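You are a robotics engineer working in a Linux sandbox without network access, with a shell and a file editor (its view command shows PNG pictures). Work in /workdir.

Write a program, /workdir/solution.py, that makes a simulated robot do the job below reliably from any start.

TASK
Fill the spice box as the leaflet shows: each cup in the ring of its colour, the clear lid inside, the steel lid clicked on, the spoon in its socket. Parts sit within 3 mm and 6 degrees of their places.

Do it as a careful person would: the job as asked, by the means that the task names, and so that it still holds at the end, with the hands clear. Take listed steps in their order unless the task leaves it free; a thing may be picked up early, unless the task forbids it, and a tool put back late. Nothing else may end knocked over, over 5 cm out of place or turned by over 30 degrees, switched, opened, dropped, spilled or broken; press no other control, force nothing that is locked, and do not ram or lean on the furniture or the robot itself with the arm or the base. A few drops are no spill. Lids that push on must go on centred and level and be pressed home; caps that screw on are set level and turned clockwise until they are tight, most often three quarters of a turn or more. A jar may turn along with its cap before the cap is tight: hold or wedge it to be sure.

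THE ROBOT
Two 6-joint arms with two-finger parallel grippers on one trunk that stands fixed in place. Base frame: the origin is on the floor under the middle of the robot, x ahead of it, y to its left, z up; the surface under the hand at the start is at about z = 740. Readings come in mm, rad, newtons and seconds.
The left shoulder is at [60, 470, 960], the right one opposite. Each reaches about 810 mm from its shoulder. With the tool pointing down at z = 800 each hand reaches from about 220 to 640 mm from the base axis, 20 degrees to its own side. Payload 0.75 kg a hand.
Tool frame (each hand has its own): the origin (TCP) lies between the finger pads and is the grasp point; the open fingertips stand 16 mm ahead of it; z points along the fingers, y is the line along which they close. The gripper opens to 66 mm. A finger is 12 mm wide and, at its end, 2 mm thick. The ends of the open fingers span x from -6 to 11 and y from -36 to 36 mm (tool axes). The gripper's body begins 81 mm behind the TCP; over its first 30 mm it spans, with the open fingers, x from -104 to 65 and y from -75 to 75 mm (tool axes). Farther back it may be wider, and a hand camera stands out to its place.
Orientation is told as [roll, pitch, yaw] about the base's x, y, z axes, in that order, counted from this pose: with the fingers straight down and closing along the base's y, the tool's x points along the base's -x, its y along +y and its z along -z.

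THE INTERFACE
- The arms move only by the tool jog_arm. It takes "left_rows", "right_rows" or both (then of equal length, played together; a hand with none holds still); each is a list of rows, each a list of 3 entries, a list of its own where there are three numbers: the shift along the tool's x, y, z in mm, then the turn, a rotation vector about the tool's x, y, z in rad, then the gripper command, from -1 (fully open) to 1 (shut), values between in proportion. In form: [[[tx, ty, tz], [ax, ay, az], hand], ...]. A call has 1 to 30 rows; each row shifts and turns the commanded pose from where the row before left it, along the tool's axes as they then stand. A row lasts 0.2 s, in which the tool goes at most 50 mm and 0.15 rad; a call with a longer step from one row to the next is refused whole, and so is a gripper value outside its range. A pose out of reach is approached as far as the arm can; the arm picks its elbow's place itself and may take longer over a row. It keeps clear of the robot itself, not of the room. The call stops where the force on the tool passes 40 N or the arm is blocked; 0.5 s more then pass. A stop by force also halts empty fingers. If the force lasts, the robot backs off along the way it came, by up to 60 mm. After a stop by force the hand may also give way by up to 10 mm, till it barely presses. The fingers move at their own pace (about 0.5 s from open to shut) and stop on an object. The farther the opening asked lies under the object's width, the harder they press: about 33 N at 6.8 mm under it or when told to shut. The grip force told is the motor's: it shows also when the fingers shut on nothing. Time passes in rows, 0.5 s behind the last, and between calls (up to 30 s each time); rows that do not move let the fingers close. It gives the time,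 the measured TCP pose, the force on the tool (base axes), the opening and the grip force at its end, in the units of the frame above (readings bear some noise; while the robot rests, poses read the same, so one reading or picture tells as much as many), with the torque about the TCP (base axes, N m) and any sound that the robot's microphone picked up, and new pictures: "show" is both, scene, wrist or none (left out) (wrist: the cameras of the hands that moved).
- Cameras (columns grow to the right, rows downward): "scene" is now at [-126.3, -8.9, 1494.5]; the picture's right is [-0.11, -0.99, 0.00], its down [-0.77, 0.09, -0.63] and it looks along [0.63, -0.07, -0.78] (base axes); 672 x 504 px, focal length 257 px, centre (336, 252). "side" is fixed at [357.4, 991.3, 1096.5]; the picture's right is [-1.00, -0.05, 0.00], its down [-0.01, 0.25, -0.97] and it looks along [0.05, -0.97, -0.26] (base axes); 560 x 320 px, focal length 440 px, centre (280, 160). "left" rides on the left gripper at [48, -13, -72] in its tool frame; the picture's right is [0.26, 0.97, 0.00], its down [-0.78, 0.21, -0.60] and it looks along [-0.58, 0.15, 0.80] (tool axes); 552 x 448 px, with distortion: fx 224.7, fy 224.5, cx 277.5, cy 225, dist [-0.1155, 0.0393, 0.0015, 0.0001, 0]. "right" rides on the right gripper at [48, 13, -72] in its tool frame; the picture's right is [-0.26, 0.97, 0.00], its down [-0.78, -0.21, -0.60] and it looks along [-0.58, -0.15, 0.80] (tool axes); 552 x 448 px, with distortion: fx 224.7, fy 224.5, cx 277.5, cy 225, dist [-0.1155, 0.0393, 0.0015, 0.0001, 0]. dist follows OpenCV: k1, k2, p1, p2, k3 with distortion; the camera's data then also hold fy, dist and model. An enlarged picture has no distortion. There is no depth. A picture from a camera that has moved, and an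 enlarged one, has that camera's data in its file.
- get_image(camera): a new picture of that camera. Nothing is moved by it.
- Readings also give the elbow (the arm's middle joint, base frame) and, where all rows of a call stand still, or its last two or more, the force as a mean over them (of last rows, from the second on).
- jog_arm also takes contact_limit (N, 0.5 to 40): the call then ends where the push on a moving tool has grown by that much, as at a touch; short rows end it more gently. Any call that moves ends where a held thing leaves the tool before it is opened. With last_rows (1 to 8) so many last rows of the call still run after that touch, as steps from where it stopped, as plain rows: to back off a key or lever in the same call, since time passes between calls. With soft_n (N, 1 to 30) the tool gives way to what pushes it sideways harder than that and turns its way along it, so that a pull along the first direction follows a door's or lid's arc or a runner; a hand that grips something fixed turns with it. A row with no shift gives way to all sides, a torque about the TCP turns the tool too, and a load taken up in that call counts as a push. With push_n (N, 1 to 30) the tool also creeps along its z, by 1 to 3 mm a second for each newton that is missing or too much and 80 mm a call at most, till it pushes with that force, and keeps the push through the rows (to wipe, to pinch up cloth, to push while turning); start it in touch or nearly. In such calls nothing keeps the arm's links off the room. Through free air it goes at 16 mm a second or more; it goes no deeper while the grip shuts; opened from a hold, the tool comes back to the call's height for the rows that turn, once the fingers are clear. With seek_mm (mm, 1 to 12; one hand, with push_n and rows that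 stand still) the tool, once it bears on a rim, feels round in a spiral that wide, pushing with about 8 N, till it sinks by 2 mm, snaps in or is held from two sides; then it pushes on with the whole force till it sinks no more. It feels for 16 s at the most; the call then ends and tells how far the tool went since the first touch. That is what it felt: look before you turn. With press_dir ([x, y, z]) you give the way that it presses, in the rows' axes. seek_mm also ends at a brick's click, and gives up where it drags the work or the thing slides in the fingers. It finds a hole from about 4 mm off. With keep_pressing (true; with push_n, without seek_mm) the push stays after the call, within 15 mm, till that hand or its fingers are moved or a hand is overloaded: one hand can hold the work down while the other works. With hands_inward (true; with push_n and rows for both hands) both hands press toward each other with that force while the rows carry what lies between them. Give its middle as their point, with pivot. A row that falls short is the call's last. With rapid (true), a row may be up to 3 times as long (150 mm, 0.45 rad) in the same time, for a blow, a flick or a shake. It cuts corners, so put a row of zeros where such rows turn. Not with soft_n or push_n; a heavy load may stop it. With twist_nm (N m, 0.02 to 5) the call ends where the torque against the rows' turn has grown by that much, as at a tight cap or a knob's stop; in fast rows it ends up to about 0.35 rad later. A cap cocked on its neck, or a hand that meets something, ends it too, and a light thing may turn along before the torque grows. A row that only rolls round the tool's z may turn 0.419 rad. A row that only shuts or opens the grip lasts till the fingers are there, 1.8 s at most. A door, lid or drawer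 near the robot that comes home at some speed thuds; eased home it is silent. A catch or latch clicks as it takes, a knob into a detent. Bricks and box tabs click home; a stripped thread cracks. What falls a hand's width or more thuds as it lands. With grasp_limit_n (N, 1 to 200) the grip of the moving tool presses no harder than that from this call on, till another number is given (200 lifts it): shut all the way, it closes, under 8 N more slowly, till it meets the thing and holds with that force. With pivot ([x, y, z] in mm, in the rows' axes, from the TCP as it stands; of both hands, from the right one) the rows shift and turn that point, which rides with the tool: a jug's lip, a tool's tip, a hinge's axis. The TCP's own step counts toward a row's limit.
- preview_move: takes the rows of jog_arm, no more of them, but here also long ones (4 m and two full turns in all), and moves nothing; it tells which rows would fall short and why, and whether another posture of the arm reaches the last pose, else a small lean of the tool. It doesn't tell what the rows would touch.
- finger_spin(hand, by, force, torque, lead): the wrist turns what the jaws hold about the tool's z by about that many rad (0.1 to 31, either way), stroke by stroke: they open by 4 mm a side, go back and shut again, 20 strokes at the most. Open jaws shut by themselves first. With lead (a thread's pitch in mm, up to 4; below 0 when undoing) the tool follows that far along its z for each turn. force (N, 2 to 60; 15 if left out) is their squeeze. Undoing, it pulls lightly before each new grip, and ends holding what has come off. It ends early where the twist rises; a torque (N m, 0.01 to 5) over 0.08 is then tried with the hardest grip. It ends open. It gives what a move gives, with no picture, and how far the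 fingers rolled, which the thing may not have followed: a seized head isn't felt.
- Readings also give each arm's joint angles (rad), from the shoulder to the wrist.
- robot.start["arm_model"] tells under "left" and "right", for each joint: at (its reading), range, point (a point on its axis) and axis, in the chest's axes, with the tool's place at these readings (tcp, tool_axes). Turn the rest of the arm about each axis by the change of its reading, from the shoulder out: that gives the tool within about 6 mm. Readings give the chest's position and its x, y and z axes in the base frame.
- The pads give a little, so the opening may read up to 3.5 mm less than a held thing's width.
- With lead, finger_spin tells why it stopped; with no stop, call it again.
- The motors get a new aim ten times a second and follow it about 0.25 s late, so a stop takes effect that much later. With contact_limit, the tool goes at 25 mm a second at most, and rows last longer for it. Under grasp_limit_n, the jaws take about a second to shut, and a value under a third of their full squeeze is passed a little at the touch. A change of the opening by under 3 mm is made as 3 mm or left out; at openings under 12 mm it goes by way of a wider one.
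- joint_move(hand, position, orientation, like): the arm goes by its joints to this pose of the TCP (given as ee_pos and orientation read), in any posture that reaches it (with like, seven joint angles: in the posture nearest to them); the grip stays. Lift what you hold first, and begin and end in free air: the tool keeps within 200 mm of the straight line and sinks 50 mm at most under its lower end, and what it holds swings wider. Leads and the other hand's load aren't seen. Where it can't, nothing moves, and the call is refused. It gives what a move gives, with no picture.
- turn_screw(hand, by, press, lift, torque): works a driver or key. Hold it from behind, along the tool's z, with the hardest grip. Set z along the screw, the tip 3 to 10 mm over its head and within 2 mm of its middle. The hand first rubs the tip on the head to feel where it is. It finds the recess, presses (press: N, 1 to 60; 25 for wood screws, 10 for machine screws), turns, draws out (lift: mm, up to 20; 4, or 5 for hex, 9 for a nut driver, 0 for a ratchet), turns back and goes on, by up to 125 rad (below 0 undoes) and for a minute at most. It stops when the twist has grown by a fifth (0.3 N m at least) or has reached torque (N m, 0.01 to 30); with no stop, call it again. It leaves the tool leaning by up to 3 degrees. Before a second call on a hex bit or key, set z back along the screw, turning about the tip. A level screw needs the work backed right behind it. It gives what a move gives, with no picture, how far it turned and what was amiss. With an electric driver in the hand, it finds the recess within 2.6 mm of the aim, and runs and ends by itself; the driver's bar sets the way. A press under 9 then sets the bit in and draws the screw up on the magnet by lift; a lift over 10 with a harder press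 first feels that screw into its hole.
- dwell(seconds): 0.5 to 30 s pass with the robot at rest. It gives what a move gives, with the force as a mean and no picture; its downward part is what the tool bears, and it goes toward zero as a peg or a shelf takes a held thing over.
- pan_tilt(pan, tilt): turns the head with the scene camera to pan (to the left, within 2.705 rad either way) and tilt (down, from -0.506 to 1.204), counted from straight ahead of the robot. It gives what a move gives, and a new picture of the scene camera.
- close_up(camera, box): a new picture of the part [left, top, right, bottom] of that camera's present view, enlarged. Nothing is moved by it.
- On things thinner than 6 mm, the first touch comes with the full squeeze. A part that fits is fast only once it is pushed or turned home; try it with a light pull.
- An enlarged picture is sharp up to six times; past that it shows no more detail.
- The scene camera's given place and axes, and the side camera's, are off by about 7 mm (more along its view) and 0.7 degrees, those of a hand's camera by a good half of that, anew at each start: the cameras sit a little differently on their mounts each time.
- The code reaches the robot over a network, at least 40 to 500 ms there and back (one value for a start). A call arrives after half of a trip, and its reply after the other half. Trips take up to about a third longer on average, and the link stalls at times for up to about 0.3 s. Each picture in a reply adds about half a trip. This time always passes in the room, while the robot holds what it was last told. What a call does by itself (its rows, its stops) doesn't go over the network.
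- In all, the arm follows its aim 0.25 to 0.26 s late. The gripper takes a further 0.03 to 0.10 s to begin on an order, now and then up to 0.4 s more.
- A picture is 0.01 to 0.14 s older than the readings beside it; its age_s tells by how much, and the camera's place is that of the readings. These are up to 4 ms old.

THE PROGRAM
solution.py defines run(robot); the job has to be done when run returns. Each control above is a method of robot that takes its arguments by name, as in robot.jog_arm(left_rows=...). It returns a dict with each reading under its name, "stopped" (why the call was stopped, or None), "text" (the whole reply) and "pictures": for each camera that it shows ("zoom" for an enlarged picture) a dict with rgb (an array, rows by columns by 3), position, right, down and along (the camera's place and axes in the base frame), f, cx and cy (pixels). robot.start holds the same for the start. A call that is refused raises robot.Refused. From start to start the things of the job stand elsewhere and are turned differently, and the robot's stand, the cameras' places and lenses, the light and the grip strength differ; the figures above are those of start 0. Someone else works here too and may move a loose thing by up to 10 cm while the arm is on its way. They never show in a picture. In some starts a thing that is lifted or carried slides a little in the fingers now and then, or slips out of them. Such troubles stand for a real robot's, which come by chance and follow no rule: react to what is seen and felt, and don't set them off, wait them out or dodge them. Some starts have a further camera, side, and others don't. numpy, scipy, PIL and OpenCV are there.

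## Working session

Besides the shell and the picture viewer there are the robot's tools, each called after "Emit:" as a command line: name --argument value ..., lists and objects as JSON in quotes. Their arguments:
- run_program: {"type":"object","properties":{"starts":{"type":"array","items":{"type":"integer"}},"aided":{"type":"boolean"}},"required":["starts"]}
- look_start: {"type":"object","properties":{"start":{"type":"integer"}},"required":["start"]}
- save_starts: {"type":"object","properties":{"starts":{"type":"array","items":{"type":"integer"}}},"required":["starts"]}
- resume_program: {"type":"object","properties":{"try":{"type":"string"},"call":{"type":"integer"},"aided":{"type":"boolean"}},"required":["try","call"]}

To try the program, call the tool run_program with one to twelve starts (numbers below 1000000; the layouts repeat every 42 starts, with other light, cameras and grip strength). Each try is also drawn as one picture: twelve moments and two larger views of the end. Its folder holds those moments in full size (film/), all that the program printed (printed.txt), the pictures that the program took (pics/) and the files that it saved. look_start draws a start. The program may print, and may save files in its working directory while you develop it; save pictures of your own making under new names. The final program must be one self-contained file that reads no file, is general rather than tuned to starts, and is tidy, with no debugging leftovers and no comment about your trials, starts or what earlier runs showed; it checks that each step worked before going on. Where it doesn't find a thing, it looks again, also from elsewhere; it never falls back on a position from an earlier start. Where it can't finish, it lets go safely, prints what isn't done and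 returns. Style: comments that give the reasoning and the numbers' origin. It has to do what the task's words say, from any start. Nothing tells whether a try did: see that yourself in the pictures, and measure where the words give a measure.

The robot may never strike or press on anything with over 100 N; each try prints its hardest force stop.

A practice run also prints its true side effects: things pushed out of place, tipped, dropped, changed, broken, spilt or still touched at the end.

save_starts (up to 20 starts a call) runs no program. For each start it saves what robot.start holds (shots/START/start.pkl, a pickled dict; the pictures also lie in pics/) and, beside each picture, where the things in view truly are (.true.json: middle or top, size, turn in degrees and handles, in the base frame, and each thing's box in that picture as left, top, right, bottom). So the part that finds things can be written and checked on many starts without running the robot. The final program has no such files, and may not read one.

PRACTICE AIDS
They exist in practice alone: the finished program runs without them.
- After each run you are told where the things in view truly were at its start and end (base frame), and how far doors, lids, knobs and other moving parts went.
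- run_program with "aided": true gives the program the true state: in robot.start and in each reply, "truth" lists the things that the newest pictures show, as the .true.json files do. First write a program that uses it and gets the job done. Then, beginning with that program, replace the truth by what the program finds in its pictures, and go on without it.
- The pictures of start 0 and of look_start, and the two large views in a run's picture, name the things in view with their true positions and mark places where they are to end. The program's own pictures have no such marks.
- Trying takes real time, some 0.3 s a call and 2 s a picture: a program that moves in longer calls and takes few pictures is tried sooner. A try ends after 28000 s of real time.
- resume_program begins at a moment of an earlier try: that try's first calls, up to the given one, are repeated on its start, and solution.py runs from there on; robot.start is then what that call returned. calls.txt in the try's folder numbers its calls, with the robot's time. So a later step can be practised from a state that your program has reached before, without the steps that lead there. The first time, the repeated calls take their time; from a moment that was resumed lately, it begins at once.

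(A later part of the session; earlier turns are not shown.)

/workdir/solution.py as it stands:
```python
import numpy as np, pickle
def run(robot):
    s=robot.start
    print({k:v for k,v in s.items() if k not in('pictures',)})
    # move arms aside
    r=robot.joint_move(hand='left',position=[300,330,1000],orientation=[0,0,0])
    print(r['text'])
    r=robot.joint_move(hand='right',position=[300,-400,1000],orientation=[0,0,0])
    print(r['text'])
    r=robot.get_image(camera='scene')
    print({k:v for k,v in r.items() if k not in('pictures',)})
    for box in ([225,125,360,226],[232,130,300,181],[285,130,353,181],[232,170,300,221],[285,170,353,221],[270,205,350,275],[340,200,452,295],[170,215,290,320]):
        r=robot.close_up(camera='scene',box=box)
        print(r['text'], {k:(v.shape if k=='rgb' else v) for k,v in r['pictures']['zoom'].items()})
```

View /workdir/pics/leaf.png

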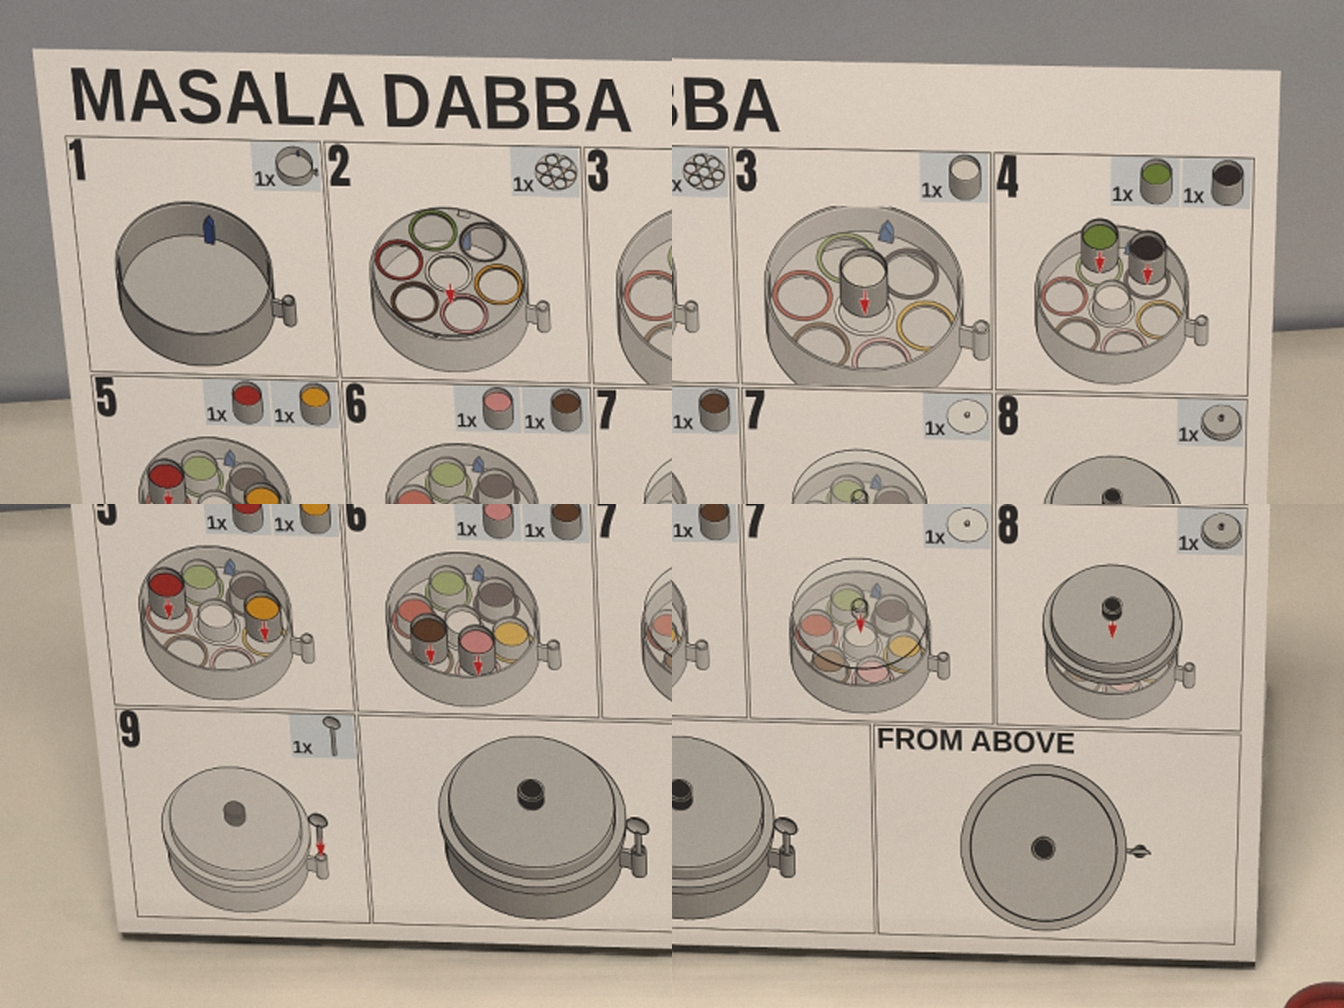

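View /workdir/pics/all.png

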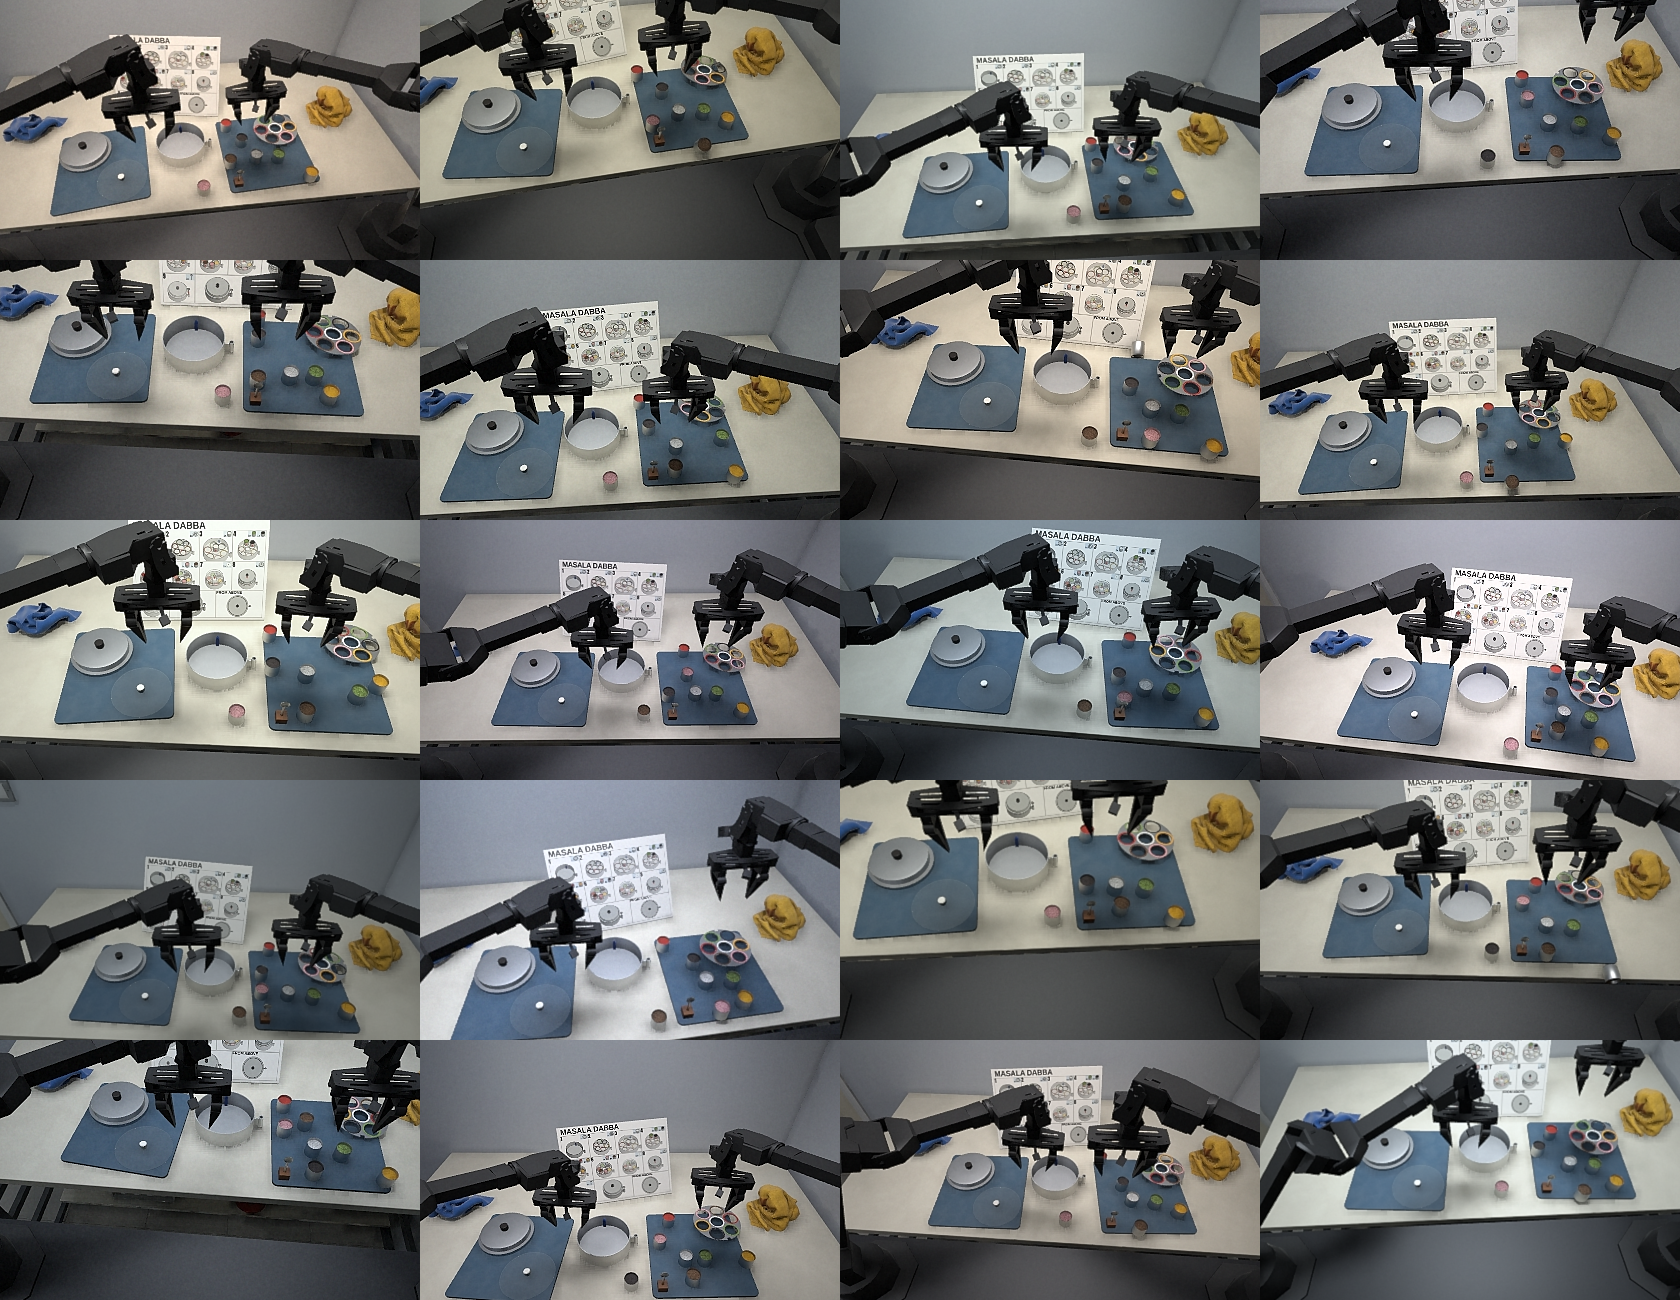

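```bash
cd /workdir; python3 - <<'E'
import json,glob
names=None
T={}
for s in range(20):
    th={}
    for f in sorted(glob.glob(f'shots/{s}/pics/*.true.json')):
        for t in json.load(open(f))['things']: th.setdefault(t['name'],t)
    T[s]=th
for n in T[0]:
    if 'shirt' in n: continue
    print(n)
    for s in range(20):
        t=T[s].get(n)
        if t is None: print('   ',s,None); continue
        if 'cup' in n and 'holder' not in n:
            print(f"{s}:{[int(x) for x in t['centre']]}"+(f" TILT {t['tilt']} {t['size']} {t['foot_top_z']} yaw {t['yaw']}" if t['tilt'] else ''),end=' ')
        else: print(f"{s}:{[int(x) for x in t['centre']]},{t['yaw']:.0f}"+(f" TILT {t['tilt']}" if t['tilt'] else '')+(f" {t['size']}" if t['size']!=T[0][n]['size'] else ''),end=' ')
    print()
print(set(n for s in T for n in T[s]))
E
```

```text
spice box
0:[490, 18, 768],-90 1:[490, -32, 768],-90 2:[536, -31, 768],-85 3:[490, -32, 768],-90 4:[540, 68, 768],-90 5:[473, 74, 768],-89 6:[495, 24, 768],-93 7:[490, 68, 768],-90 8:[490, 18, 768],-90 9:[502, 16, 768],-92 10:[484, 30, 768],-91 11:[490, 18, 768],-90 12:[540, 18, 768],-90 13:[498, -78, 768],-96 14:[503, 27, 768],-88 15:[476, 16, 768],-91 16:[590, 18, 768],-90 17:[475, 72, 768],-86 18:[490, 18, 768],-90 19:[490, -82, 768],-90 
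cup holder
0:[533, -332, 759],-87 1:[577, -411, 755],-146 TILT 7 2:[627, -357, 756],178 TILT 5 3:[553, -416, 759],-49 4:[603, -321, 756],-93 TILT 5 5:[575, -291, 756],169 TILT 5 6:[544, -334, 759],12 7:[564, -302, 756],-176 TILT 5 8:[581, -369, 755],-159 TILT 4 9:[570, -370, 756],-73 TILT 5 10:[538, -340, 759],84 11:[533, -338, 759],-92 12:[587, -365, 759],-176 13:[516, -433, 759],-90 14:[575, -337, 759],-92 15:[572, -356, 756],-69 TILT 5 16:[638, -370, 756],86 TILT 5 17:[556, -310, 759],108 18:[559, -369, 759],-27 19:[524, -455, 759],-93 
salt cup
0:[401, -227, 770] 1:[400, -270, 770] 2:[450, -270, 770] 3:[402, -285, 770] 4:[437, -182, 770] 5:[400, -170, 770] 6:[400, -220, 770] 7:[400, -170, 770] 8:[448, -218, 770] 9:[391, -225, 770] 10:[386, -224, 770] 11:[410, -223, 770] 12:[450, -220, 770] 13:[388, -323, 770] 14:[400, -220, 770] 15:[400, -220, 770] 16:[495, -219, 770] 17:[398, -176, 770] 18:[401, -238, 770] 19:[404, -337, 770] 
turmeric cup
0:[309, -391, 770] 1:[345, -407, 770] 2:[383, -420, 770] 3:[340, -457, 770] 4:[378, -278, 770] 5:[293, -321, 770] 6:[288, -363, 770] 7:[422, -363, 770] 8:[420, -405, 770] 9:[322, -365, 770] 10:[304, -378, 770] 11:[310, -312, 770] 12:[391, -386, 770] 13:[309, -406, 770] 14:[299, -355, 770] 15:[243, -383, 761] TILT 90 [42.0, 42.0, 43.0] [732.0, 789.0] yaw 92.0 16:[411, -402, 770] 17:[395, -366, 770] 18:[365, -388, 770] 19:[321, -460, 770] 
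mustard seed cup
0:[480, -190, 770] 1:[497, -240, 770] 2:[530, -195, 770] 3:[293, -93, 761] 4:[570, -101, 770] 5:[480, -95, 770] 6:[474, -166, 770] 7:[476, -76, 770] 8:[469, -126, 770] 9:[386, -133, 770] 10:[424, -149, 770] 11:[476, -189, 770] 12:[530, -145, 770] 13:[465, -307, 770] 14:[409, -144, 770] 15:[305, -52, 761] 16:[416, -216, 770] 17:[322, -6, 761] 18:[468, -211, 770] 19:[472, -250, 770] 
fennel cup
0:[394, -304, 770] 1:[390, -347, 770] 2:[483, -369, 770] 3:[387, -374, 770] 4:[440, -247, 770] 5:[423, -318, 770] 6:[390, -297, 770] 7:[425, -254, 770] 8:[384, -343, 770] 9:[390, -297, 770] 10:[380, -302, 770] 11:[398, -300, 770] 12:[440, -297, 770] 13:[379, -400, 770] 14:[390, -297, 770] 15:[390, -297, 770] 16:[485, -296, 770] 17:[398, -236, 770] 18:[396, -316, 770] 19:[390, -414, 770] 
chilli powder cup
0:[562, -145, 770] 1:[590, -174, 770] 2:[639, -190, 770] 3:[586, -234, 770] 4:[649, -103, 770] 5:[599, -74, 770] 6:[639, -198, 767] TILT 57 [42.0, 42.0, 43.0] [735.0, 799.0] yaw -13.0 7:[578, -106, 770] 8:[600, -126, 770] 9:[595, -214, 770] 10:[578, -192, 770] 11:[582, -212, 770] 12:[649, -183, 770] 13:[553, -232, 770] 14:[598, -164, 770] 15:[565, -204, 770] 16:[659, -143, 770] 17:[559, -138, 770] 18:[592, -143, 770] 19:[544, -306, 770] 
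cumin cup
0:[390, -135, 770] 1:[272, -309, 767] TILT 23 [42.0, 42.0, 43.0] [736.0, 797.0] yaw -112.0 2:[370, -251, 770] 3:[289, -281, 770] 4:[417, -96, 770] 5:[322, -154, 770] 6:[298, -52, 761] 7:[270, -155, 766] TILT 20 [42.0, 42.0, 43.0] [739.0, 794.0] yaw -90.0 8:[324, -201, 770] 9:[321, -46, 761] 10:[304, -49, 761] 11:[347, -199, 770] 12:[368, -63, 761] 13:[289, -160, 761] 14:[334, -224, 770] 15:[304, -210, 770] 16:[592, -204, 770] 17:[331, -187, 770] 18:[292, -250, 770] 19:[293, -354, 770] 
rock salt cup
0:[300, -35, 761] 1:[371, -182, 770] 2:[346, -93, 761] 3:[497, -237, 770] 4:[370, -6, 761] 5:[298, 33, 761] 6:[305, -211, 770] 7:[284, -17, 761] 8:[315, -27, 761] 9:[475, -210, 770] 10:[338, -162, 770] 11:[282, -67, 761] 12:[453, -137, 770] 13:[288, -332, 770] 14:[321, -47, 761] 15:[484, -155, 770] 16:[560, -143, 770] 17:[463, -100, 770] 18:[314, -15, 761] 19:[323, -111, 761] 
clear inner lid
0:[373, 235, 759],-83 1:[358, 206, 759],-98 2:[403, 196, 759],-87 3:[362, 187, 759],-92 4:[432, 285, 759],-86 5:[354, 285, 759],-91 6:[385, 243, 759],-87 7:[356, 286, 759],-87 8:[386, 233, 759],-84 9:[371, 231, 759],-91 10:[364, 254, 759],-91 11:[355, 230, 759],-89 12:[426, 233, 759],-92 13:[378, 157, 759],-94 14:[379, 238, 759],-88 15:[384, 230, 759],-86 16:[472, 251, 759],-96 17:[354, 310, 759],-94 18:[360, 225, 759],-89 19:[359, 151, 759],-94 
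spice spoon
0:[312, -151, 791],-87 1:[315, -190, 791],-90 2:[365, -190, 791],-90 3:[322, -201, 791],-93 4:[365, -90, 791],-90 5:[314, -90, 791],-90 TILT 1 6:[315, -140, 791],-90 7:[315, -90, 791],-90 8:[315, -140, 791],-90 9:[315, -140, 791],-90 10:[297, -149, 791],-87 11:[328, -140, 791],-92 12:[365, -140, 791],-90 13:[303, -243, 791],-90 14:[315, -140, 791],-90 15:[315, -140, 791],-90 16:[409, -140, 791],-90 17:[311, -97, 791],-89 18:[312, -163, 791],-87 19:[323, -253, 791],-93 
spice box lid
0:[505, 378, 774],-83 1:[523, 310, 774],-98 2:[545, 329, 774],-87 3:[514, 308, 774],-92 4:[572, 420, 774],-86 5:[505, 408, 774],-91 6:[526, 377, 774],-87 7:[497, 420, 774],-87 8:[520, 374, 774],-84 9:[522, 353, 774],-91 10:[514, 378, 774],-91 11:[502, 358, 774],-89 12:[577, 355, 774],-92 13:[534, 272, 774],-94 14:[522, 370, 774],-88 15:[523, 365, 774],-86 16:[633, 360, 774],-96 17:[511, 425, 774],-94 18:[505, 355, 774],-89 19:[516, 266, 774],-94 
spice board
0:[453, -270, 755],-87 1:[450, -315, 755],-90 2:[500, -315, 755],-90 3:[450, -333, 755],-93 4:[500, -215, 755],-90 5:[450, -215, 755],-90 6:[450, -265, 755],-90 7:[450, -215, 755],-90 8:[450, -265, 755],-90 9:[450, -265, 755],-90 10:[438, -267, 755],-87 11:[459, -270, 755],-92 12:[500, -265, 755],-90 13:[439, -368, 755],-90 14:[450, -265, 755],-90 15:[450, -265, 755],-90 16:[545, -264, 755],-90 17:[449, -220, 755],-89 18:[454, -280, 755],-87 19:[451, -385, 755],-93 
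lid board
0:[442, 310, 744],-83 1:[445, 260, 744],-98 2:[478, 265, 744],-87 3:[442, 250, 744],-92 4:[506, 356, 744],-86 5:[433, 349, 744],-91 6:[459, 314, 744],-87 7:[430, 356, 744],-87 8:[456, 306, 744],-84 9:[450, 295, 744],-91 10:[443, 319, 744],-91 11:[433, 297, 744],-89 12:[506, 297, 744],-92 13:[460, 217, 744],-94 14:[454, 307, 744],-88 15:[457, 301, 744],-86 16:[557, 308, 744],-96 17:[437, 370, 744],-94 18:[436, 293, 744],-89 19:[442, 211, 744],-94 
{'turmeric cup', 'mustard seed cup', 'spice spoon', 'salt cup', 'chilli powder cup', 'lid board', 'spice box leaflet', 'fennel cup', 'spice box', 'yellow t-shirt', 'clear inner lid', 'spice board', 'cup holder', 'rock salt cup', 'cumin cup', 'spice box lid'}
```

```bash
cd /workdir; mkdir -p dev; cat > dev/base0.py <<'E'
import numpy as np, pickle, time
from scipy.spatial.transform import Rotation as Rot
R0=np.diag([-1.,1,-1])
def ori2R(o): return Rot.from_euler('xyz',o).as_matrix()@R0
def R2ori(R): return Rot.from_matrix(R@R0.T).as_euler('xyz')
def pose(r,h): return np.array(r[h+'_ee_pos']),ori2R(r[h+'_orientation'])
def proj(c,p):
    d=np.array(p)-c['position']; z=d@c['along']
    return c['cx']+c['f']*(d@c['right'])/z, c['cy']+c['f']*(d@c['down'])/z
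def brief(r,h): return f"t={r['t']} p={r[h+'_ee_pos']} o={r[h+'_orientation']} F={r[h+'_ft_force']} w={r[h+'_width']} g={r[h+'_gripper_force']} q={r[h+'_joint angles']} stop={r['stopped']}"
E
cat dev/base0.py > solution.py; cat >> solution.py <<'E'
def run(robot):
    s=robot.start
    r=robot.joint_move(hand='left',position=[400,330,950],orientation=[0,0,0]); print(brief(r,'left'))
    r=robot.joint_move(hand='right',position=[400,-300,950],orientation=[0,0,0]); print(brief(r,'right'))
    c=robot.get_image(camera='side')['pictures']['side']
    u,v=proj(c,[400,330,1040]); robot.close_up(camera='side',box=[max(0,u-130),max(0,v-90),u+130,v+90])
    r=robot.jog_arm(left_rows=[[[0,0,0],[0,0,0.3927],-1]]*4); print(brief(r,'left'))
    robot.close_up(camera='side',box=[max(0,u-130),max(0,v-90),u+130,v+90])
    r=robot.jog_arm(left_rows=[[[0,0,0],[0,0,0],1]]); print(brief(r,'left'))
    robot.close_up(camera='side',box=[max(0,u-130),max(0,v-90),u+130,v+90])
    robot.get_image(camera='left')
    r=robot.jog_arm(left_rows=[[[0,0,0],[0,0,0],-1]]); print(brief(r,'left'))
    h='right'
    def J(d,n=1,**k):
        r=robot.jog_arm(right_rows=[[list(d),[0,0,0],-1]]*n,**k); print(d,n,brief(r,h)); return r
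    r=J([0,0,0]); print(r['text'])
    J([0,0,0]);J([0,0,0])
    for ax in range(3):
        for sg in (1,-1):
            for i in range(8):
                d=[0,0,0]; d[ax]=sg*1.0; J(d)
    J([-20,0,0],3);J([0,0,0]);J([0,0,0]);J([20,0,0],3);J([0,0,20],3);J([0,0,-20],3);J([0,20,0],3);J([0,-20,0],3)
    r=robot.dwell(seconds=2); print(brief(r,h))
    for p in ([490,18,800],[470,-50,800],[450,-20,800]):
        p0,R=pose(r,h)
        print(robot.preview_move(right_rows=[[list(R.T@(np.array(p)-p0)),[0,0,0],-1]])['text'])
E
```

```text
(no output)
```

Emit:
run_program --starts '[0]'

```text
start 0: the program ran to its end; ended at 62 s after 73 calls; force stops 0; side effects: none; picture: runs/003_start0/film.png
truly, at the start (base frame, mm): spice box middle [490.0, 18.0, 768.0], turned -90.0 degrees; cup holder middle [533.0, -332.0, 759.0], turned -87.0 degrees; salt cup middle [401.0, -227.0, 770.0], turned -87.0 degrees; turmeric cup middle [309.0, -391.0, 770.0], turned -176.0 degrees; mustard seed cup middle [480.0, -190.0, 770.0], turned 95.0 degrees; fennel cup middle [394.0, -304.0, 770.0], turned -87.0 degrees; chilli powder cup middle [562.0, -145.0, 770.0], turned -87.0 degrees; cumin cup middle [390.0, -135.0, 770.0], turned -38.0 degrees; rock salt cup middle [300.0, -35.0, 761.0], turned -112.0 degrees; clear inner lid middle [373.0, 235.0, 759.0], turned -83.0 degrees; spice spoon middle [312.0, -151.0, 791.0], turned -87.0 degrees; spice box lid middle [505.0, 378.0, 774.0], turned -83.0 degrees; spice board middle [453.0, -270.0, 755.0], turned -87.0 degrees; lid board middle [442.0, 310.0, 744.0], turned -83.0 degrees
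truly, at the end (base frame, mm): spice box middle [490.0, 18.0, 768.0], turned -90.0 degrees; cup holder middle [533.0, -332.0, 759.0], turned -87.0 degrees; salt cup middle [401.0, -227.0, 770.0], turned -87.0 degrees; turmeric cup middle [309.0, -391.0, 770.0], turned -176.0 degrees; mustard seed cup middle [480.0, -190.0, 770.0], turned 95.0 degrees; fennel cup middle [394.0, -304.0, 770.0], turned -87.0 degrees; chilli powder cup middle [562.0, -145.0, 770.0], turned -87.0 degrees; cumin cup middle [390.0, -135.0, 770.0], turned -38.0 degrees; rock salt cup middle [300.0, -35.0, 761.0], turned -112.0 degrees; clear inner lid middle [373.0, 235.0, 759.0], turned -83.0 degrees; spice spoon middle [312.0, -151.0, 791.0], turned -87.0 degrees; spice box lid middle [505.0, 378.0, 774.0], turned -83.0 degrees; lid board middle [442.0, 310.0, 744.0], turned -83.0 degrees; spice board middle [453.0, -270.0, 755.0], turned -87.0 degrees; yellow t-shirt middle [633.0, -591.0, 772.0], its own corners (two of the hem, then the upper outer ends) [[554.0, -595.0, 741.0], [626.0, -587.0, 741.0], [682.0, -689.0, 741.0], [578.0, -514.0, 741.0]], the middle of its top edge [717.0, -614.0, 745.0], 21% lying open; blue napkin middle [642.0, 618.0, 765.0], its own corners [[600.0, 626.0, 741.0], [638.0, 728.0, 741.0], [592.0, 637.0, 789.0], [707.0, 494.0, 743.0]], 21% lying open
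05] F=[-0.8, 0.3, -0.9] w=66.0 g=0.1 q=[0.468, 0.145, 0.0, 1.805, -0.002, 1.213, 0.463] stop=None
[0, 0, -1.0] 1 t=47.5 p=[396.7, -300.3, 938.1] o=[-0.01, 0.016, 0.005] F=[-1.0, -0.4, -0.2] w=66.0 g=0.1 q=[0.468, 0.145, 0.0, 1.803, -0.002, 1.213, 0.463] stop=None
[0, 0, -1.0] 1 t=48.3 p=[395.4, -300.9, 938.3] o=[-0.012, 0.023, 0.005] F=[-1.8, -1.6, -1.3] w=66.0 g=0.0 q=[0.468, 0.145, 0.0, 1.803, -0.002, 1.22, 0.463] stop=None
[0, 0, -1.0] 1 t=49.1 p=[395.0, -301.2, 938.5] o=[-0.014, 0.024, 0.003] F=[-3.0, -1.9, -2.1] w=66.0 g=0.0 q=[0.468, 0.145, 0.0, 1.803, -0.002, 1.223, 0.463] stop=None
[0, 0, -1.0] 1 t=49.9 p=[394.9, -301.5, 938.5] o=[-0.016, 0.028, 0.003] F=[-1.6, -0.6, -3.0] w=66.0 g=0.1 q=[0.468, 0.145, 0.0, 1.803, -0.002, 1.227, 0.463] stop=None
[-20, 0, 0] 3 t=51.1 p=[453.7, -300.6, 941.6] o=[-0.012, 0.021, -0.004] F=[-7.1, -2.1, -2.1] w=66.0 g=0.0 q=[0.407, 0.302, 0.0, 1.564, -0.002, 1.3, 0.41] stop=None
[0, 0, 0] 1 t=51.9 p=[454.6, -300.3, 941.4] o=[-0.012, 0.021, -0.004] F=[-6.1, -3.0, -0.6] w=66.0 g=0.1 q=[0.407, 0.307, 0.0, 1.559, -0.002, 1.302, 0.41] stop=None
[0, 0, 0] 1 t=52.8 p=[454.8, -300.3, 941.5] o=[-0.012, 0.021, -0.004] F=[-6.5, -2.4, -1.0] w=66.0 g=0.0 q=[0.407, 0.307, 0.0, 1.559, -0.002, 1.302, 0.41] stop=None
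[20, 0, 0] 3 t=54.0 p=[400.3, -300.7, 940.9] o=[-0.016, 0.024, 0.0] F=[6.6, 2.3, 0.0] w=66.0 g=0.0 q=[0.463, 0.155, 0.0, 1.778, -0.002, 1.237, 0.463] stop=None
[0, 0, 20] 3 t=55.2 p=[399.0, -301.1, 889.1] o=[-0.007, 0.009, 0.0] F=[0.6, 0.0, 1.9] w=66.0 g=0.1 q=[0.463, 0.215, 0.0, 1.887, -0.002, 1.052, 0.463] stop=None
[0, 0, -20] 3 t=56.4 p=[395.2, -302.9, 935.3] o=[-0.021, 0.036, 0.0] F=[0.1, -0.6, -3.3] w=66.0 g=0.0 q=[0.463, 0.154, 0.0, 1.801, -0.002, 1.229, 0.463] stop=None
[0, 20, 0] 3 t=57.6 p=[397.1, -244.1, 941.8] o=[-0.014, 0.019, 0.004] F=[-5.4, -4.3, -0.7] w=66.0 g=0.1 q=[0.592, 0.23, 0.0, 1.669, -0.002, 1.267, 0.586] stop=None
[0, -20, 0] 3 t=58.9 p=[399.1, -299.0, 940.1] o=[-0.014, 0.025, -0.001] F=[7.1, 3.3, -0.2] w=66.0 g=0.1 q=[0.466, 0.155, 0.0, 1.78, 0.0, 1.234, 0.468] stop=None
t=61.5 p=[398.6, -299.3, 940.0] o=[-0.014, 0.026, -0.002] F=[5.8, 3.9, -0.1] w=66.0 g=0.0 q=[0.466, 0.154, 0.0, 1.784, 0.0, 1.234, 0.468] stop=None
right hand would fall short: row 1 (row 1: joint 2 at its end (1 is at the shoulder); short by 63.0 mm and 0.0 rad; no clear posture reaches the last pose from here; it does with the tool turned by [0.367, -0.367, 0.0] rad about the base axes)
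every row is in reach
every row is in reach
```

```bash
cd /workdir; d=$(ls -d runs/* | tail -1); cat $d/printed.txt | cut -c1-260; ls $d/pics; grep -h -o '{"name": "spice box leaflet[^}]*}' shots/*/pics/*.true.json | head -5
```

```text
t=1.6 p=[399.3, 330.1, 940.9] o=[0.01, 0.026, 0.002] F=[7.1, -2.8, -0.1] w=66.0 g=0.1 q=[0.391, 0.115, 0.0, 1.833, 0.0, 1.222, 0.391] stop=None
t=2.8 p=[399.2, -299.7, 940.4] o=[-0.012, 0.021, 0.0] F=[6.6, 4.0, -0.2] w=66.0 g=0.0 q=[0.466, 0.154, 0.0, 1.784, -0.002, 1.23, 0.464] stop=None
t=4.8 p=[398.7, 330.7, 940.2] o=[-0.023, 0.009, -1.562] F=[6.2, -2.5, -0.5] w=66.0 g=0.1 q=[0.391, 0.112, 0.0, 1.84, 0.0, 1.215, -1.171] stop=None
t=6.2 p=[398.6, 330.7, 940.2] o=[-0.023, 0.009, -1.569] F=[3.6, -2.4, -1.7] w=0.0 g=25.9 q=[0.391, 0.112, 0.0, 1.841, 0.0, 1.215, -1.178] stop=None
t=7.7 p=[398.5, 330.7, 940.3] o=[-0.023, 0.009, -1.569] F=[4.5, -1.6, -1.0] w=65.7 g=0.1 q=[0.391, 0.11, 0.0, 1.841, 0.0, 1.215, -1.178] stop=None
[0, 0, 0] 1 t=8.6 p=[398.5, -300.3, 939.8] o=[-0.013, 0.022, 0.002] F=[4.5, 2.8, -0.7] w=66.0 g=0.2 q=[0.466, 0.15, 0.0, 1.789, -0.002, 1.229, 0.464] stop=None
t: 8.6
left_ee_pos: [398.4, 330.7, 940.3]
left_orientation: [-0.023, 0.009, -1.569]
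left_ft_force: [3.6, -1.1, -0.5]
left_mean force: [4.43, -1.61, -0.72]
left_wrist_torque: [0.0, 0.0, 0.0]
left_width: 65.7
left_gripper_force: 0.0
left_joint angles: [0.391, 0.11, 0.0, 1.841, 0.0, 1.215, -1.178]
left_elbow: [145.0, 435.1, 1252.0]
right_ee_pos: [398.5, -300.3, 939.8]
right_orientation: [-0.013, 0.022, 0.002]
right_ft_force: [4.5, 2.8, -0.7]
right_mean force: [5.16, 2.63, -0.31]
right_wrist_torque: [-0.01, 0.02, -0.1]
right_width: 66.0
right_gripper_force: 0.2
right_joint angles: [0.466, 0.15, 0.0, 1.789, -0.002, 1.229, 0.464]
right_elbow: [152.9, -423.0, 1248.0]
right joints allow a turn about the tool's z of: [2.443, -3.491]
chest position: [-0.1, 0.0, 960.0]
chest axes: [[1.0, 0.0, 0.0], [0.0, 1.0, 0.0], [0.0, 0.0, 1.0]]
head pan, tilt: [-0.11, 0.89]
[0, 0, 0] 1 t=9.4 p=[398.4, -300.3, 939.8] o=[-0.013, 0.022, 0.002] F=[4.9, 3.0, -1.1] w=66.0 g=0.1 q=[0.466, 0.15, 0.0, 1.789, -0.002, 1.229, 0.464] stop=None
[0, 0, 0] 1 t=10.2 p=[398.4, -300.4, 939.8] o=[-0.013, 0.022, 0.002] F=[5.0, 2.6, -1.1] w=66.0 g=0.1 q=[0.466, 0.15, 0.0, 1.789, -0.002, 1.229, 0.464] stop=None
[1.0, 0, 0] 1 t=11.0 p=[397.9, -300.3, 939.8] o=[-0.013, 0.022, 0.002] F=[5.8, 3.5, 0.8] w=66.0 g=0.0 q=[0.466, 0.15, 0.0, 1.791, -0.002, 1.227, 0.464] stop=None
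[1.0, 0, 0] 1 t=11.8 p=[397.2, -300.7, 939.7] o=[-0.013, 0.022, 0.002] F=[5.7, 3.5, 0.2] w=66.0 g=0.0 q=[0.466, 0.147, 0.0, 1.794, -0.002, 1.227, 0.464] stop=None
[1.0, 0, 0] 1 t=12.7 p=[396.5, -301.1, 939.6] o=[-0.013, 0.022, 0.002] F=[6.6, 3.2, 0.2] w=66.0 g=0.0 q=[0.466, 0.143, 0.0, 1.798, -0.002, 1.225, 0.464] stop=None
[1.0, 0, 0] 1 t=13.5 p=[396.3, -301.1, 939.6] o=[-0.013, 0.022, 0.002] F=[6.2, 2.1, 0.3] w=66.0 g=0.0 q=[0.466, 0.143, 0.0, 1.799, -0.002, 1.225, 0.464] stop=None
[1.0, 0, 0] 1 t=14.3 p=[394.7, -301.8, 940.2] o=[-0.012, 0.021, 0.002] F=[6.8, 3.4, -0.2] w=66.0 g=0.1 q=[0.466, 0.138, 0.0, 1.806, -0.002, 1.223, 0.464] stop=None
[1.0, 0, 0] 1 t=15.1 p=[394.6, -301.9, 940.7] o=[-0.012, 0.021, 0.002] F=[7.3, 2.7, -0.1] w=66.0 g=0.1 q=[0.466, 0.136, 0.0, 1.806, -0.002, 1.223, 0.464] stop=None
[1.0, 0, 0] 1 t=15.9 p=[393.3, -302.1, 940.1] o=[-0.012, 0.021, 0.003] F=[7.2, 3.2, -0.4] w=66.0 g=0.1 q=[0.468, 0.133, 0.0, 1.812, -0.002, 1.222, 0.464] stop=None
[1.0, 0, 0] 1 t=16.8 p=[392.0, -302.0, 940.8] o=[-0.012, 0.021, 0.005] F=[7.1, 2.2, -0.3] w=66.0 g=0.1 q=[0.469, 0.129, 0.0, 1.815, -0.002, 1.222, 0.464] stop=None
[-1.0, 0, 0] 1 t=17.6 p=[391.9, -302.1, 940.7] o=[-0.012, 0.021, 0.005] F=[6.1, 2.3, 0.5] w=66.0 g=0.1 q=[0.469, 0.129, 0.0, 1.815, -0.002, 1.222, 0.464] stop=None
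[-1.0, 0, 0] 1 t=18.4 p=[391.8, -302.1, 940.7] o=[-0.012, 0.021, 0.005] F=[3.4, 1.4, -0.5] w=66.0 g=0.1 q=[0.469, 0.129, 0.0, 1.815, -0.002, 1.222, 0.464] stop=None
[-1.0, 0, 0] 1 t=19.3 p=[391.8, -302.1, 940.7] o=[-0.012, 0.021, 0.005] F=[0.1, -0.1, -1.2] w=66.0 g=0.1 q=[0.469, 0.129, 0.0, 1.815, -0.002, 1.222, 0.464] stop=None
[-1.0, 0, 0] 1 t=20.1 p=[391.9, -302.0, 940.8] o=[-0.012, 0.021, 0.005] F=[-2.0, -0.6, -1.5] w=66.0 g=0.1 q=[0.469, 0.129, 0.0, 1.815, -0.002, 1.222, 0.464] stop=None
[-1.0, 0, 0] 1 t=20.9 p=[392.0, -302.0, 941.2] o=[-0.012, 0.021, 0.005] F=[-3.8, -2.6, -1.6] w=66.0 g=0.1 q=[0.469, 0.129, 0.0, 1.813, -0.002, 1.223, 0.464] stop=None
[-1.0, 0, 0] 1 t=21.7 p=[393.0, -301.4, 942.4] o=[-0.01, 0.017, 0.005] F=[-5.1, -2.6, -1.8] w=66.0 g=0.1 q=[0.469, 0.129, 0.0, 1.81, -0.002, 1.225, 0.464] stop=None
[-1.0, 0, 0] 1 t=22.6 p=[393.4, -301.3, 942.6] o=[-0.01, 0.017, 0.005] F=[-7.1, -2.2, -1.2] w=66.0 g=0.1 q=[0.469, 0.129, 0.0, 1.808, -0.002, 1.225, 0.464] stop=None
[-1.0, 0, 0] 1 t=23.4 p=[394.9, -300.9, 943.0] o=[-0.008, 0.016, 0.005] F=[-5.4, -1.2, -1.1] w=66.0 g=0.1 q=[0.468, 0.133, 0.0, 1.803, -0.002, 1.225, 0.463] stop=None
[0, 1.0, 0] 1 t=24.3 p=[395.1, -300.9, 943.1] o=[-0.008, 0.016, 0.005] F=[-5.3, -1.8, -1.3] w=66.0 g=0.1 q=[0.468, 0.133, 0.0, 1.803, -0.002, 1.225, 0.463] stop=None
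[0, 1.0, 0] 1 t=25.1 p=[395.8, -300.3, 943.2] o=[-0.008, 0.016, 0.005] F=[-5.9, -3.2, -0.8] w=66.0 g=0.1 q=[0.468, 0.136, 0.0, 1.798, -0.002, 1.227, 0.463] stop=None
[0, 1.0, 0] 1 t=26.0 p=[396.0, -300.2, 943.2] o=[-0.008, 0.016, 0.005] F=[-5.4, -3.8, -0.7] w=66.0 g=0.1 q=[0.468, 0.136, 0.0, 1.798, -0.002, 1.227, 0.463] stop=None
[0, 1.0, 0] 1 t=26.8 p=[396.6, -299.8, 942.9] o=[-0.01, 0.016, 0.005] F=[-6.3, -3.8, -1.6] w=66.0 g=0.0 q=[0.469, 0.138, 0.0, 1.794, -0.002, 1.229, 0.463] stop=None
[0, 1.0, 0] 1 t=27.6 p=[396.9, -299.3, 942.7] o=[-0.01, 0.016, 0.005] F=[-6.6, -3.3, -2.4] w=66.0 g=0.1 q=[0.469, 0.14, 0.0, 1.792, -0.002, 1.229, 0.464] stop=None
[0, 1.0, 0] 1 t=28.4 p=[396.1, -298.0, 942.7] o=[-0.01, 0.017, 0.005] F=[-5.6, -3.8, -1.5] w=66.0 g=0.1 q=[0.475, 0.141, 0.0, 1.792, -0.002, 1.229, 0.468] stop=None
[0, 1.0, 0] 1 t=29.2 p=[396.5, -297.7, 942.4] o=[-0.01, 0.017, 0.005] F=[-4.8, -3.9, -0.8] w=66.0 g=0.1 q=[0.475, 0.143, 0.0, 1.791, -0.002, 1.229, 0.468] stop=None
[0, 1.0, 0] 1 t=30.1 p=[395.8, -295.8, 943.0] o=[-0.01, 0.016, 0.005] F=[-5.9, -3.8, -1.6] w=66.0 g=0.0 q=[0.478, 0.143, 0.0, 1.789, -0.002, 1.23, 0.471] stop=None
[0, -1.0, 0] 1 t=30.9 p=[396.2, -295.5, 942.7] o=[-0.01, 0.017, 0.005] F=[-4.8, -2.8, -0.8] w=66.0 g=0.2 q=[0.478, 0.145, 0.0, 1.787, -0.002, 1.23, 0.473] stop=None
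[0, -1.0, 0] 1 t=31.7 p=[396.3, -295.5, 942.8] o=[-0.01, 0.016, 0.005] F=[-2.8, -0.4, -1.0] w=66.0 g=0.1 q=[0.478, 0.145, 0.0, 1.785, -0.002, 1.23, 0.473] stop=None
[0, -1.0, 0] 1 t=32.5 p=[396.5, -295.7, 942.7] o=[-0.01, 0.016, 0.005] F=[-1.4, 0.4, -0.4] w=66.0 g=0.1 q=[0.478, 0.145, 0.0, 1.785, -0.002, 1.23, 0.473] stop=None
[0, -1.0, 0] 1 t=33.4 p=[396.9, -296.2, 942.8] o=[-0.01, 0.016, 0.005] F=[-0.5, 0.9, 0.2] w=66.0 g=0.1 q=[0.476, 0.145, 0.0, 1.785, -0.002, 1.23, 0.471] stop=None
[0, -1.0, 0] 1 t=34.2 p=[397.0, -296.2, 942.7] o=[-0.008, 0.016, 0.005] F=[1.6, 1.8, 0.7] w=66.0 g=0.0 q=[0.476, 0.145, 0.0, 1.785, -0.002, 1.23, 0.471] stop=None
[0, -1.0, 0] 1 t=35.0 p=[397.7, -297.0, 942.7] o=[-0.008, 0.016, 0.005] F=[2.4, 1.9, 0.0] w=66.0 g=0.1 q=[0.475, 0.145, 0.0, 1.785, -0.002, 1.229, 0.469] stop=None
[0, -1.0, 0] 1 t=35.8 p=[397.8, -297.9, 942.7] o=[-0.008, 0.016, 0.005] F=[1.9, 1.7, -0.4] w=66.0 g=0.0 q=[0.471, 0.145, 0.0, 1.787, -0.002, 1.229, 0.466] stop=None
[0, -1.0, 0] 1 t=36.6 p=[397.9, -298.3, 942.5] o=[-0.008, 0.016, 0.005] F=[4.7, 2.1, 1.7] w=66.0 g=0.1 q=[0.471, 0.145, 0.0, 1.787, -0.002, 1.229, 0.466] stop=None
[0, 0, 1.0] 1 t=37.5 p=[398.0, -298.2, 942.1] o=[-0.008, 0.016, 0.005] F=[4.0, 3.2, 0.9] w=66.0 g=0.0 q=[0.471, 0.145, 0.0, 1.789, -0.002, 1.227, 0.464] stop=None
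[0, 0, 1.0] 1 t=38.3 p=[398.2, -299.2, 941.2] o=[-0.009, 0.014, 0.005] F=[3.3, 2.2, 1.5] w=66.0 g=0.0 q=[0.468, 0.145, 0.0, 1.792, -0.002, 1.222, 0.463] stop=None
[0, 0, 1.0] 1 t=39.1 p=[398.3, -299.2, 941.1] o=[-0.009, 0.014, 0.005] F=[2.8, 1.8, 0.5] w=66.0 g=0.1 q=[0.468, 0.145, 0.0, 1.792, -0.002, 1.222, 0.463] stop=None
[0, 0, 1.0] 1 t=40.0 p=[398.6, -299.1, 940.8] o=[-0.007, 0.01, 0.005] F=[2.1, 2.1, 1.7] w=66.0 g=0.0 q=[0.468, 0.145, 0.0, 1.794, -0.002, 1.218, 0.463] stop=None
[0, 0, 1.0] 1 t=40.8 p=[397.9, -299.4, 939.1] o=[-0.007, 0.012, 0.005] F=[3.4, 2.6, 1.1] w=66.0 g=0.1 q=[0.468, 0.145, 0.0, 1.799, -0.002, 1.213, 0.463] stop=None
[0, 0, 1.0] 1 t=41.7 p=[398.2, -299.3, 938.9] o=[-0.007, 0.01, 0.005] F=[2.3, 1.8, 1.4] w=66.0 g=0.0 q=[0.468, 0.145, 0.0, 1.799, -0.002, 1.21, 0.463] stop=None
[0, 0, 1.0] 1 t=42.5 p=[398.6, -299.1, 938.9] o=[-0.005, 0.007, 0.005] F=[1.8, 1.3, 2.0] w=66.0 g=0.1 q=[0.468, 0.145, 0.0, 1.801, -0.002, 1.206, 0.463] stop=None
[0, 0, 1.0] 1 t=43.3 p=[398.8, -299.1, 938.4] o=[-0.005, 0.005, 0.005] F=[1.5, 1.7, 2.1] w=66.0 g=0.0 q=[0.468, 0.145, 0.0, 1.803, -0.002, 1.203, 0.463] stop=None
[0, 0, -1.0] 1 t=44.2 p=[398.6, -299.3, 938.2] o=[-0.006, 0.007, 0.005] F=[2.4, 1.6, 1.2] w=66.0 g=0.1 q=[0.468, 0.145, 0.0, 1.803, -0.002, 1.203, 0.463] stop=None
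[0, 0, -1.0] 1 t=45.0 p=[397.8, -299.5, 938.0] o=[-0.007, 0.011, 0.006] F=[-1.1, -0.5, 0.3] w=66.0 g=0.1 q=[0.468, 0.145, 0.0, 1.803, -0.002, 1.206, 0.463] stop=None
[0, 0, -1.0] 1 t=45.8 p=[397.3, -299.8, 938.0] o=[-0.009, 0.014, 0.005] F=[0.1, 0.0, -0.8] w=66.0 g=0.0 q=[0.468, 0.145, 0.0, 1.803, -0.002, 1.21, 0.463] stop=None
[0, 0, -1.0] 1 t=46.6 p=[396.7, -300.3, 938.1] o=[-0.009, 0.016, 0.005] F=[-0.8, 0.3, -0.9] w=66.0 g=0.1 q=[0.468, 0.145, 0.0, 1.805, -0.002, 1.213, 0.463] stop=None
[0, 0, -1.0] 1 t=47.5 p=[396.7, -300.3, 938.1] o=[-0.01, 0.016, 0.005] F=[-1.0, -0.4, -0.2] w=66.0 g=0.1 q=[0.468, 0.145, 0.0, 1.803, -0.002, 1.213, 0.463] stop=None
[0, 0, -1.0] 1 t=48.3 p=[395.4, -300.9, 938.3] o=[-0.012, 0.023, 0.005] F=[-1.8, -1.6, -1.3] w=66.0 g=0.0 q=[0.468, 0.145, 0.0, 1.803, -0.002, 1.22, 0.463] stop=None
[0, 0, -1.0] 1 t=49.1 p=[395.0, -301.2, 938.5] o=[-0.014, 0.024, 0.003] F=[-3.0, -1.9, -2.1] w=66.0 g=0.0 q=[0.468, 0.145, 0.0, 1.803, -0.002, 1.223, 0.463] stop=None
[0, 0, -1.0] 1 t=49.9 p=[394.9, -301.5, 938.5] o=[-0.016, 0.028, 0.003] F=[-1.6, -0.6, -3.0] w=66.0 g=0.1 q=[0.468, 0.145, 0.0, 1.803, -0.002, 1.227, 0.463] stop=None
[-20, 0, 0] 3 t=51.1 p=[453.7, -300.6, 941.6] o=[-0.012, 0.021, -0.004] F=[-7.1, -2.1, -2.1] w=66.0 g=0.0 q=[0.407, 0.302, 0.0, 1.564, -0.002, 1.3, 0.41] stop=None
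[0, 0, 0] 1 t=51.9 p=[454.6, -300.3, 941.4] o=[-0.012, 0.021, -0.004] F=[-6.1, -3.0, -0.6] w=66.0 g=0.1 q=[0.407, 0.307, 0.0, 1.559, -0.002, 1.302, 0.41] stop=None
[0, 0, 0] 1 t=52.8 p=[454.8, -300.3, 941.5] o=[-0.012, 0.021, -0.004] F=[-6.5, -2.4, -1.0] w=66.0 g=0.0 q=[0.407, 0.307, 0.0, 1.559, -0.002, 1.302, 0.41] stop=None
[20, 0, 0] 3 t=54.0 p=[400.3, -300.7, 940.9] o=[-0.016, 0.024, 0.0] F=[6.6, 2.3, 0.0] w=66.0 g=0.0 q=[0.463, 0.155, 0.0, 1.778, -0.002, 1.237, 0.463] stop=None
[0, 0, 20] 3 t=55.2 p=[399.0, -301.1, 889.1] o=[-0.007, 0.009, 0.0] F=[0.6, 0.0, 1.9] w=66.0 g=0.1 q=[0.463, 0.215, 0.0, 1.887, -0.002, 1.052, 0.463] stop=None
[0, 0, -20] 3 t=56.4 p=[395.2, -302.9, 935.3] o=[-0.021, 0.036, 0.0] F=[0.1, -0.6, -3.3] w=66.0 g=0.0 q=[0.463, 0.154, 0.0, 1.801, -0.002, 1.229, 0.463] stop=None
[0, 20, 0] 3 t=57.6 p=[397.1, -244.1, 941.8] o=[-0.014, 0.019, 0.004] F=[-5.4, -4.3, -0.7] w=66.0 g=0.1 q=[0.592, 0.23, 0.0, 1.669, -0.002, 1.267, 0.586] stop=None
[0, -20, 0] 3 t=58.9 p=[399.1, -299.0, 940.1] o=[-0.014, 0.025, -0.001] F=[7.1, 3.3, -0.2] w=66.0 g=0.1 q=[0.466, 0.155, 0.0, 1.78, 0.0, 1.234, 0.468] stop=None
t=61.5 p=[398.6, -299.3, 940.0] o=[-0.014, 0.026, -0.002] F=[5.8, 3.9, -0.1] w=66.0 g=0.0 q=[0.466, 0.154, 0.0, 1.784, 0.0, 1.234, 0.468] stop=None
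right hand would fall short: row 1 (row 1: joint 2 at its end (1 is at the shoulder); short by 63.0 mm and 0.0 rad; no clear posture reaches the last pose from here; it does with the tool turned by [0.367, -0.367, 0.0] rad about the base axes)
every row is in reach
every row is in reach
000_left.json
000_left.png
000_right.json
000_right.png
000_scene.json
000_scene.png
000_side.json
000_side.png
003_side.json
003_side.png
004_zoom.json
004_zoom.png
006_zoom.json
006_zoom.png
009_zoom.json
009_zoom.png
010_left.json
010_left.png
{"name": "spice box leaflet", "centre": [786.0, 51.0, 873.0], "size": [420.0, 193.0, 265.0], "yaw": -78.0, "tilt": 0, "foot_top_z": [740.0, 1005.0], "box": [19, 259, 284, 467]}
{"name": "spice box leaflet", "centre": [786.0, 51.0, 873.0], "size": [420.0, 193.0, 265.0], "yaw": -78.0, "tilt": 0, "foot_top_z": [740.0, 1005.0], "box": [344, 175, 589, 479]}
{"name": "spice box leaflet", "centre": [786.0, 51.0, 873.0], "size": [420.0, 193.0, 265.0], "yaw": -78.0, "tilt": 0, "foot_top_z": [740.0, 1005.0], "box": [262, 178, 378, 268]}
{"name": "spice box leaflet", "centre": [786.0, 51.0, 873.0], "size": [420.0, 193.0, 265.0], "yaw": -78.0, "tilt": 0, "foot_top_z": [740.0, 1005.0], "box": [58, 49, 178, 209]}
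{"name": "spice box leaflet", "centre": [770.0, 77.0, 873.0], "size": [420.0, 193.0, 265.0], "yaw": -83.0, "tilt": 0, "foot_top_z": [740.0, 1005.0], "box": [80, 270, 339, 458]}
```

```bash
cd /workdir; cat > dev/mont.py <<'E'
import sys
from PIL import Image, ImageDraw
# usage: mont.py out cols scale files...
out,cols,sc=sys.argv[1],int(sys.argv[2]),float(sys.argv[3]); fs=sys.argv[4:]
ims=[Image.open(f).convert('RGB') for f in fs]
w=int(max(i.width for i in ims)*sc); h=int(max(i.height for i in ims)*sc)
o=Image.new('RGB',(w*cols,h*((len(ims)+cols-1)//cols)))
for k,im in enumerate(ims):
    im=im.resize((int(im.width*sc),int(im.height*sc)),Image.LANCZOS); ImageDraw.Draw(im).text((3,3),fs[k].split('/')[-1],fill=(255,255,0))
    o.paste(im,((k%cols)*w,(k//cols)*h))
o.save(out)
E
d=runs/003_start0/pics; python3 - <<'E'
from PIL import Image
import numpy as np
for n in ('004','006','009'):
    a=np.array(Image.open(f'/workdir/runs/003_start0/pics/{n}_zoom.png').convert('RGB'))/255.
    Image.fromarray((a**0.5*255).astype('uint8')).save(f'/workdir/pics/g{n}.png')
E
python3 dev/mont.py pics/m.png 2 1.2 pics/g004.png pics/g006.png pics/g009.png $d/010_left.png
```

```text
(no output)
```

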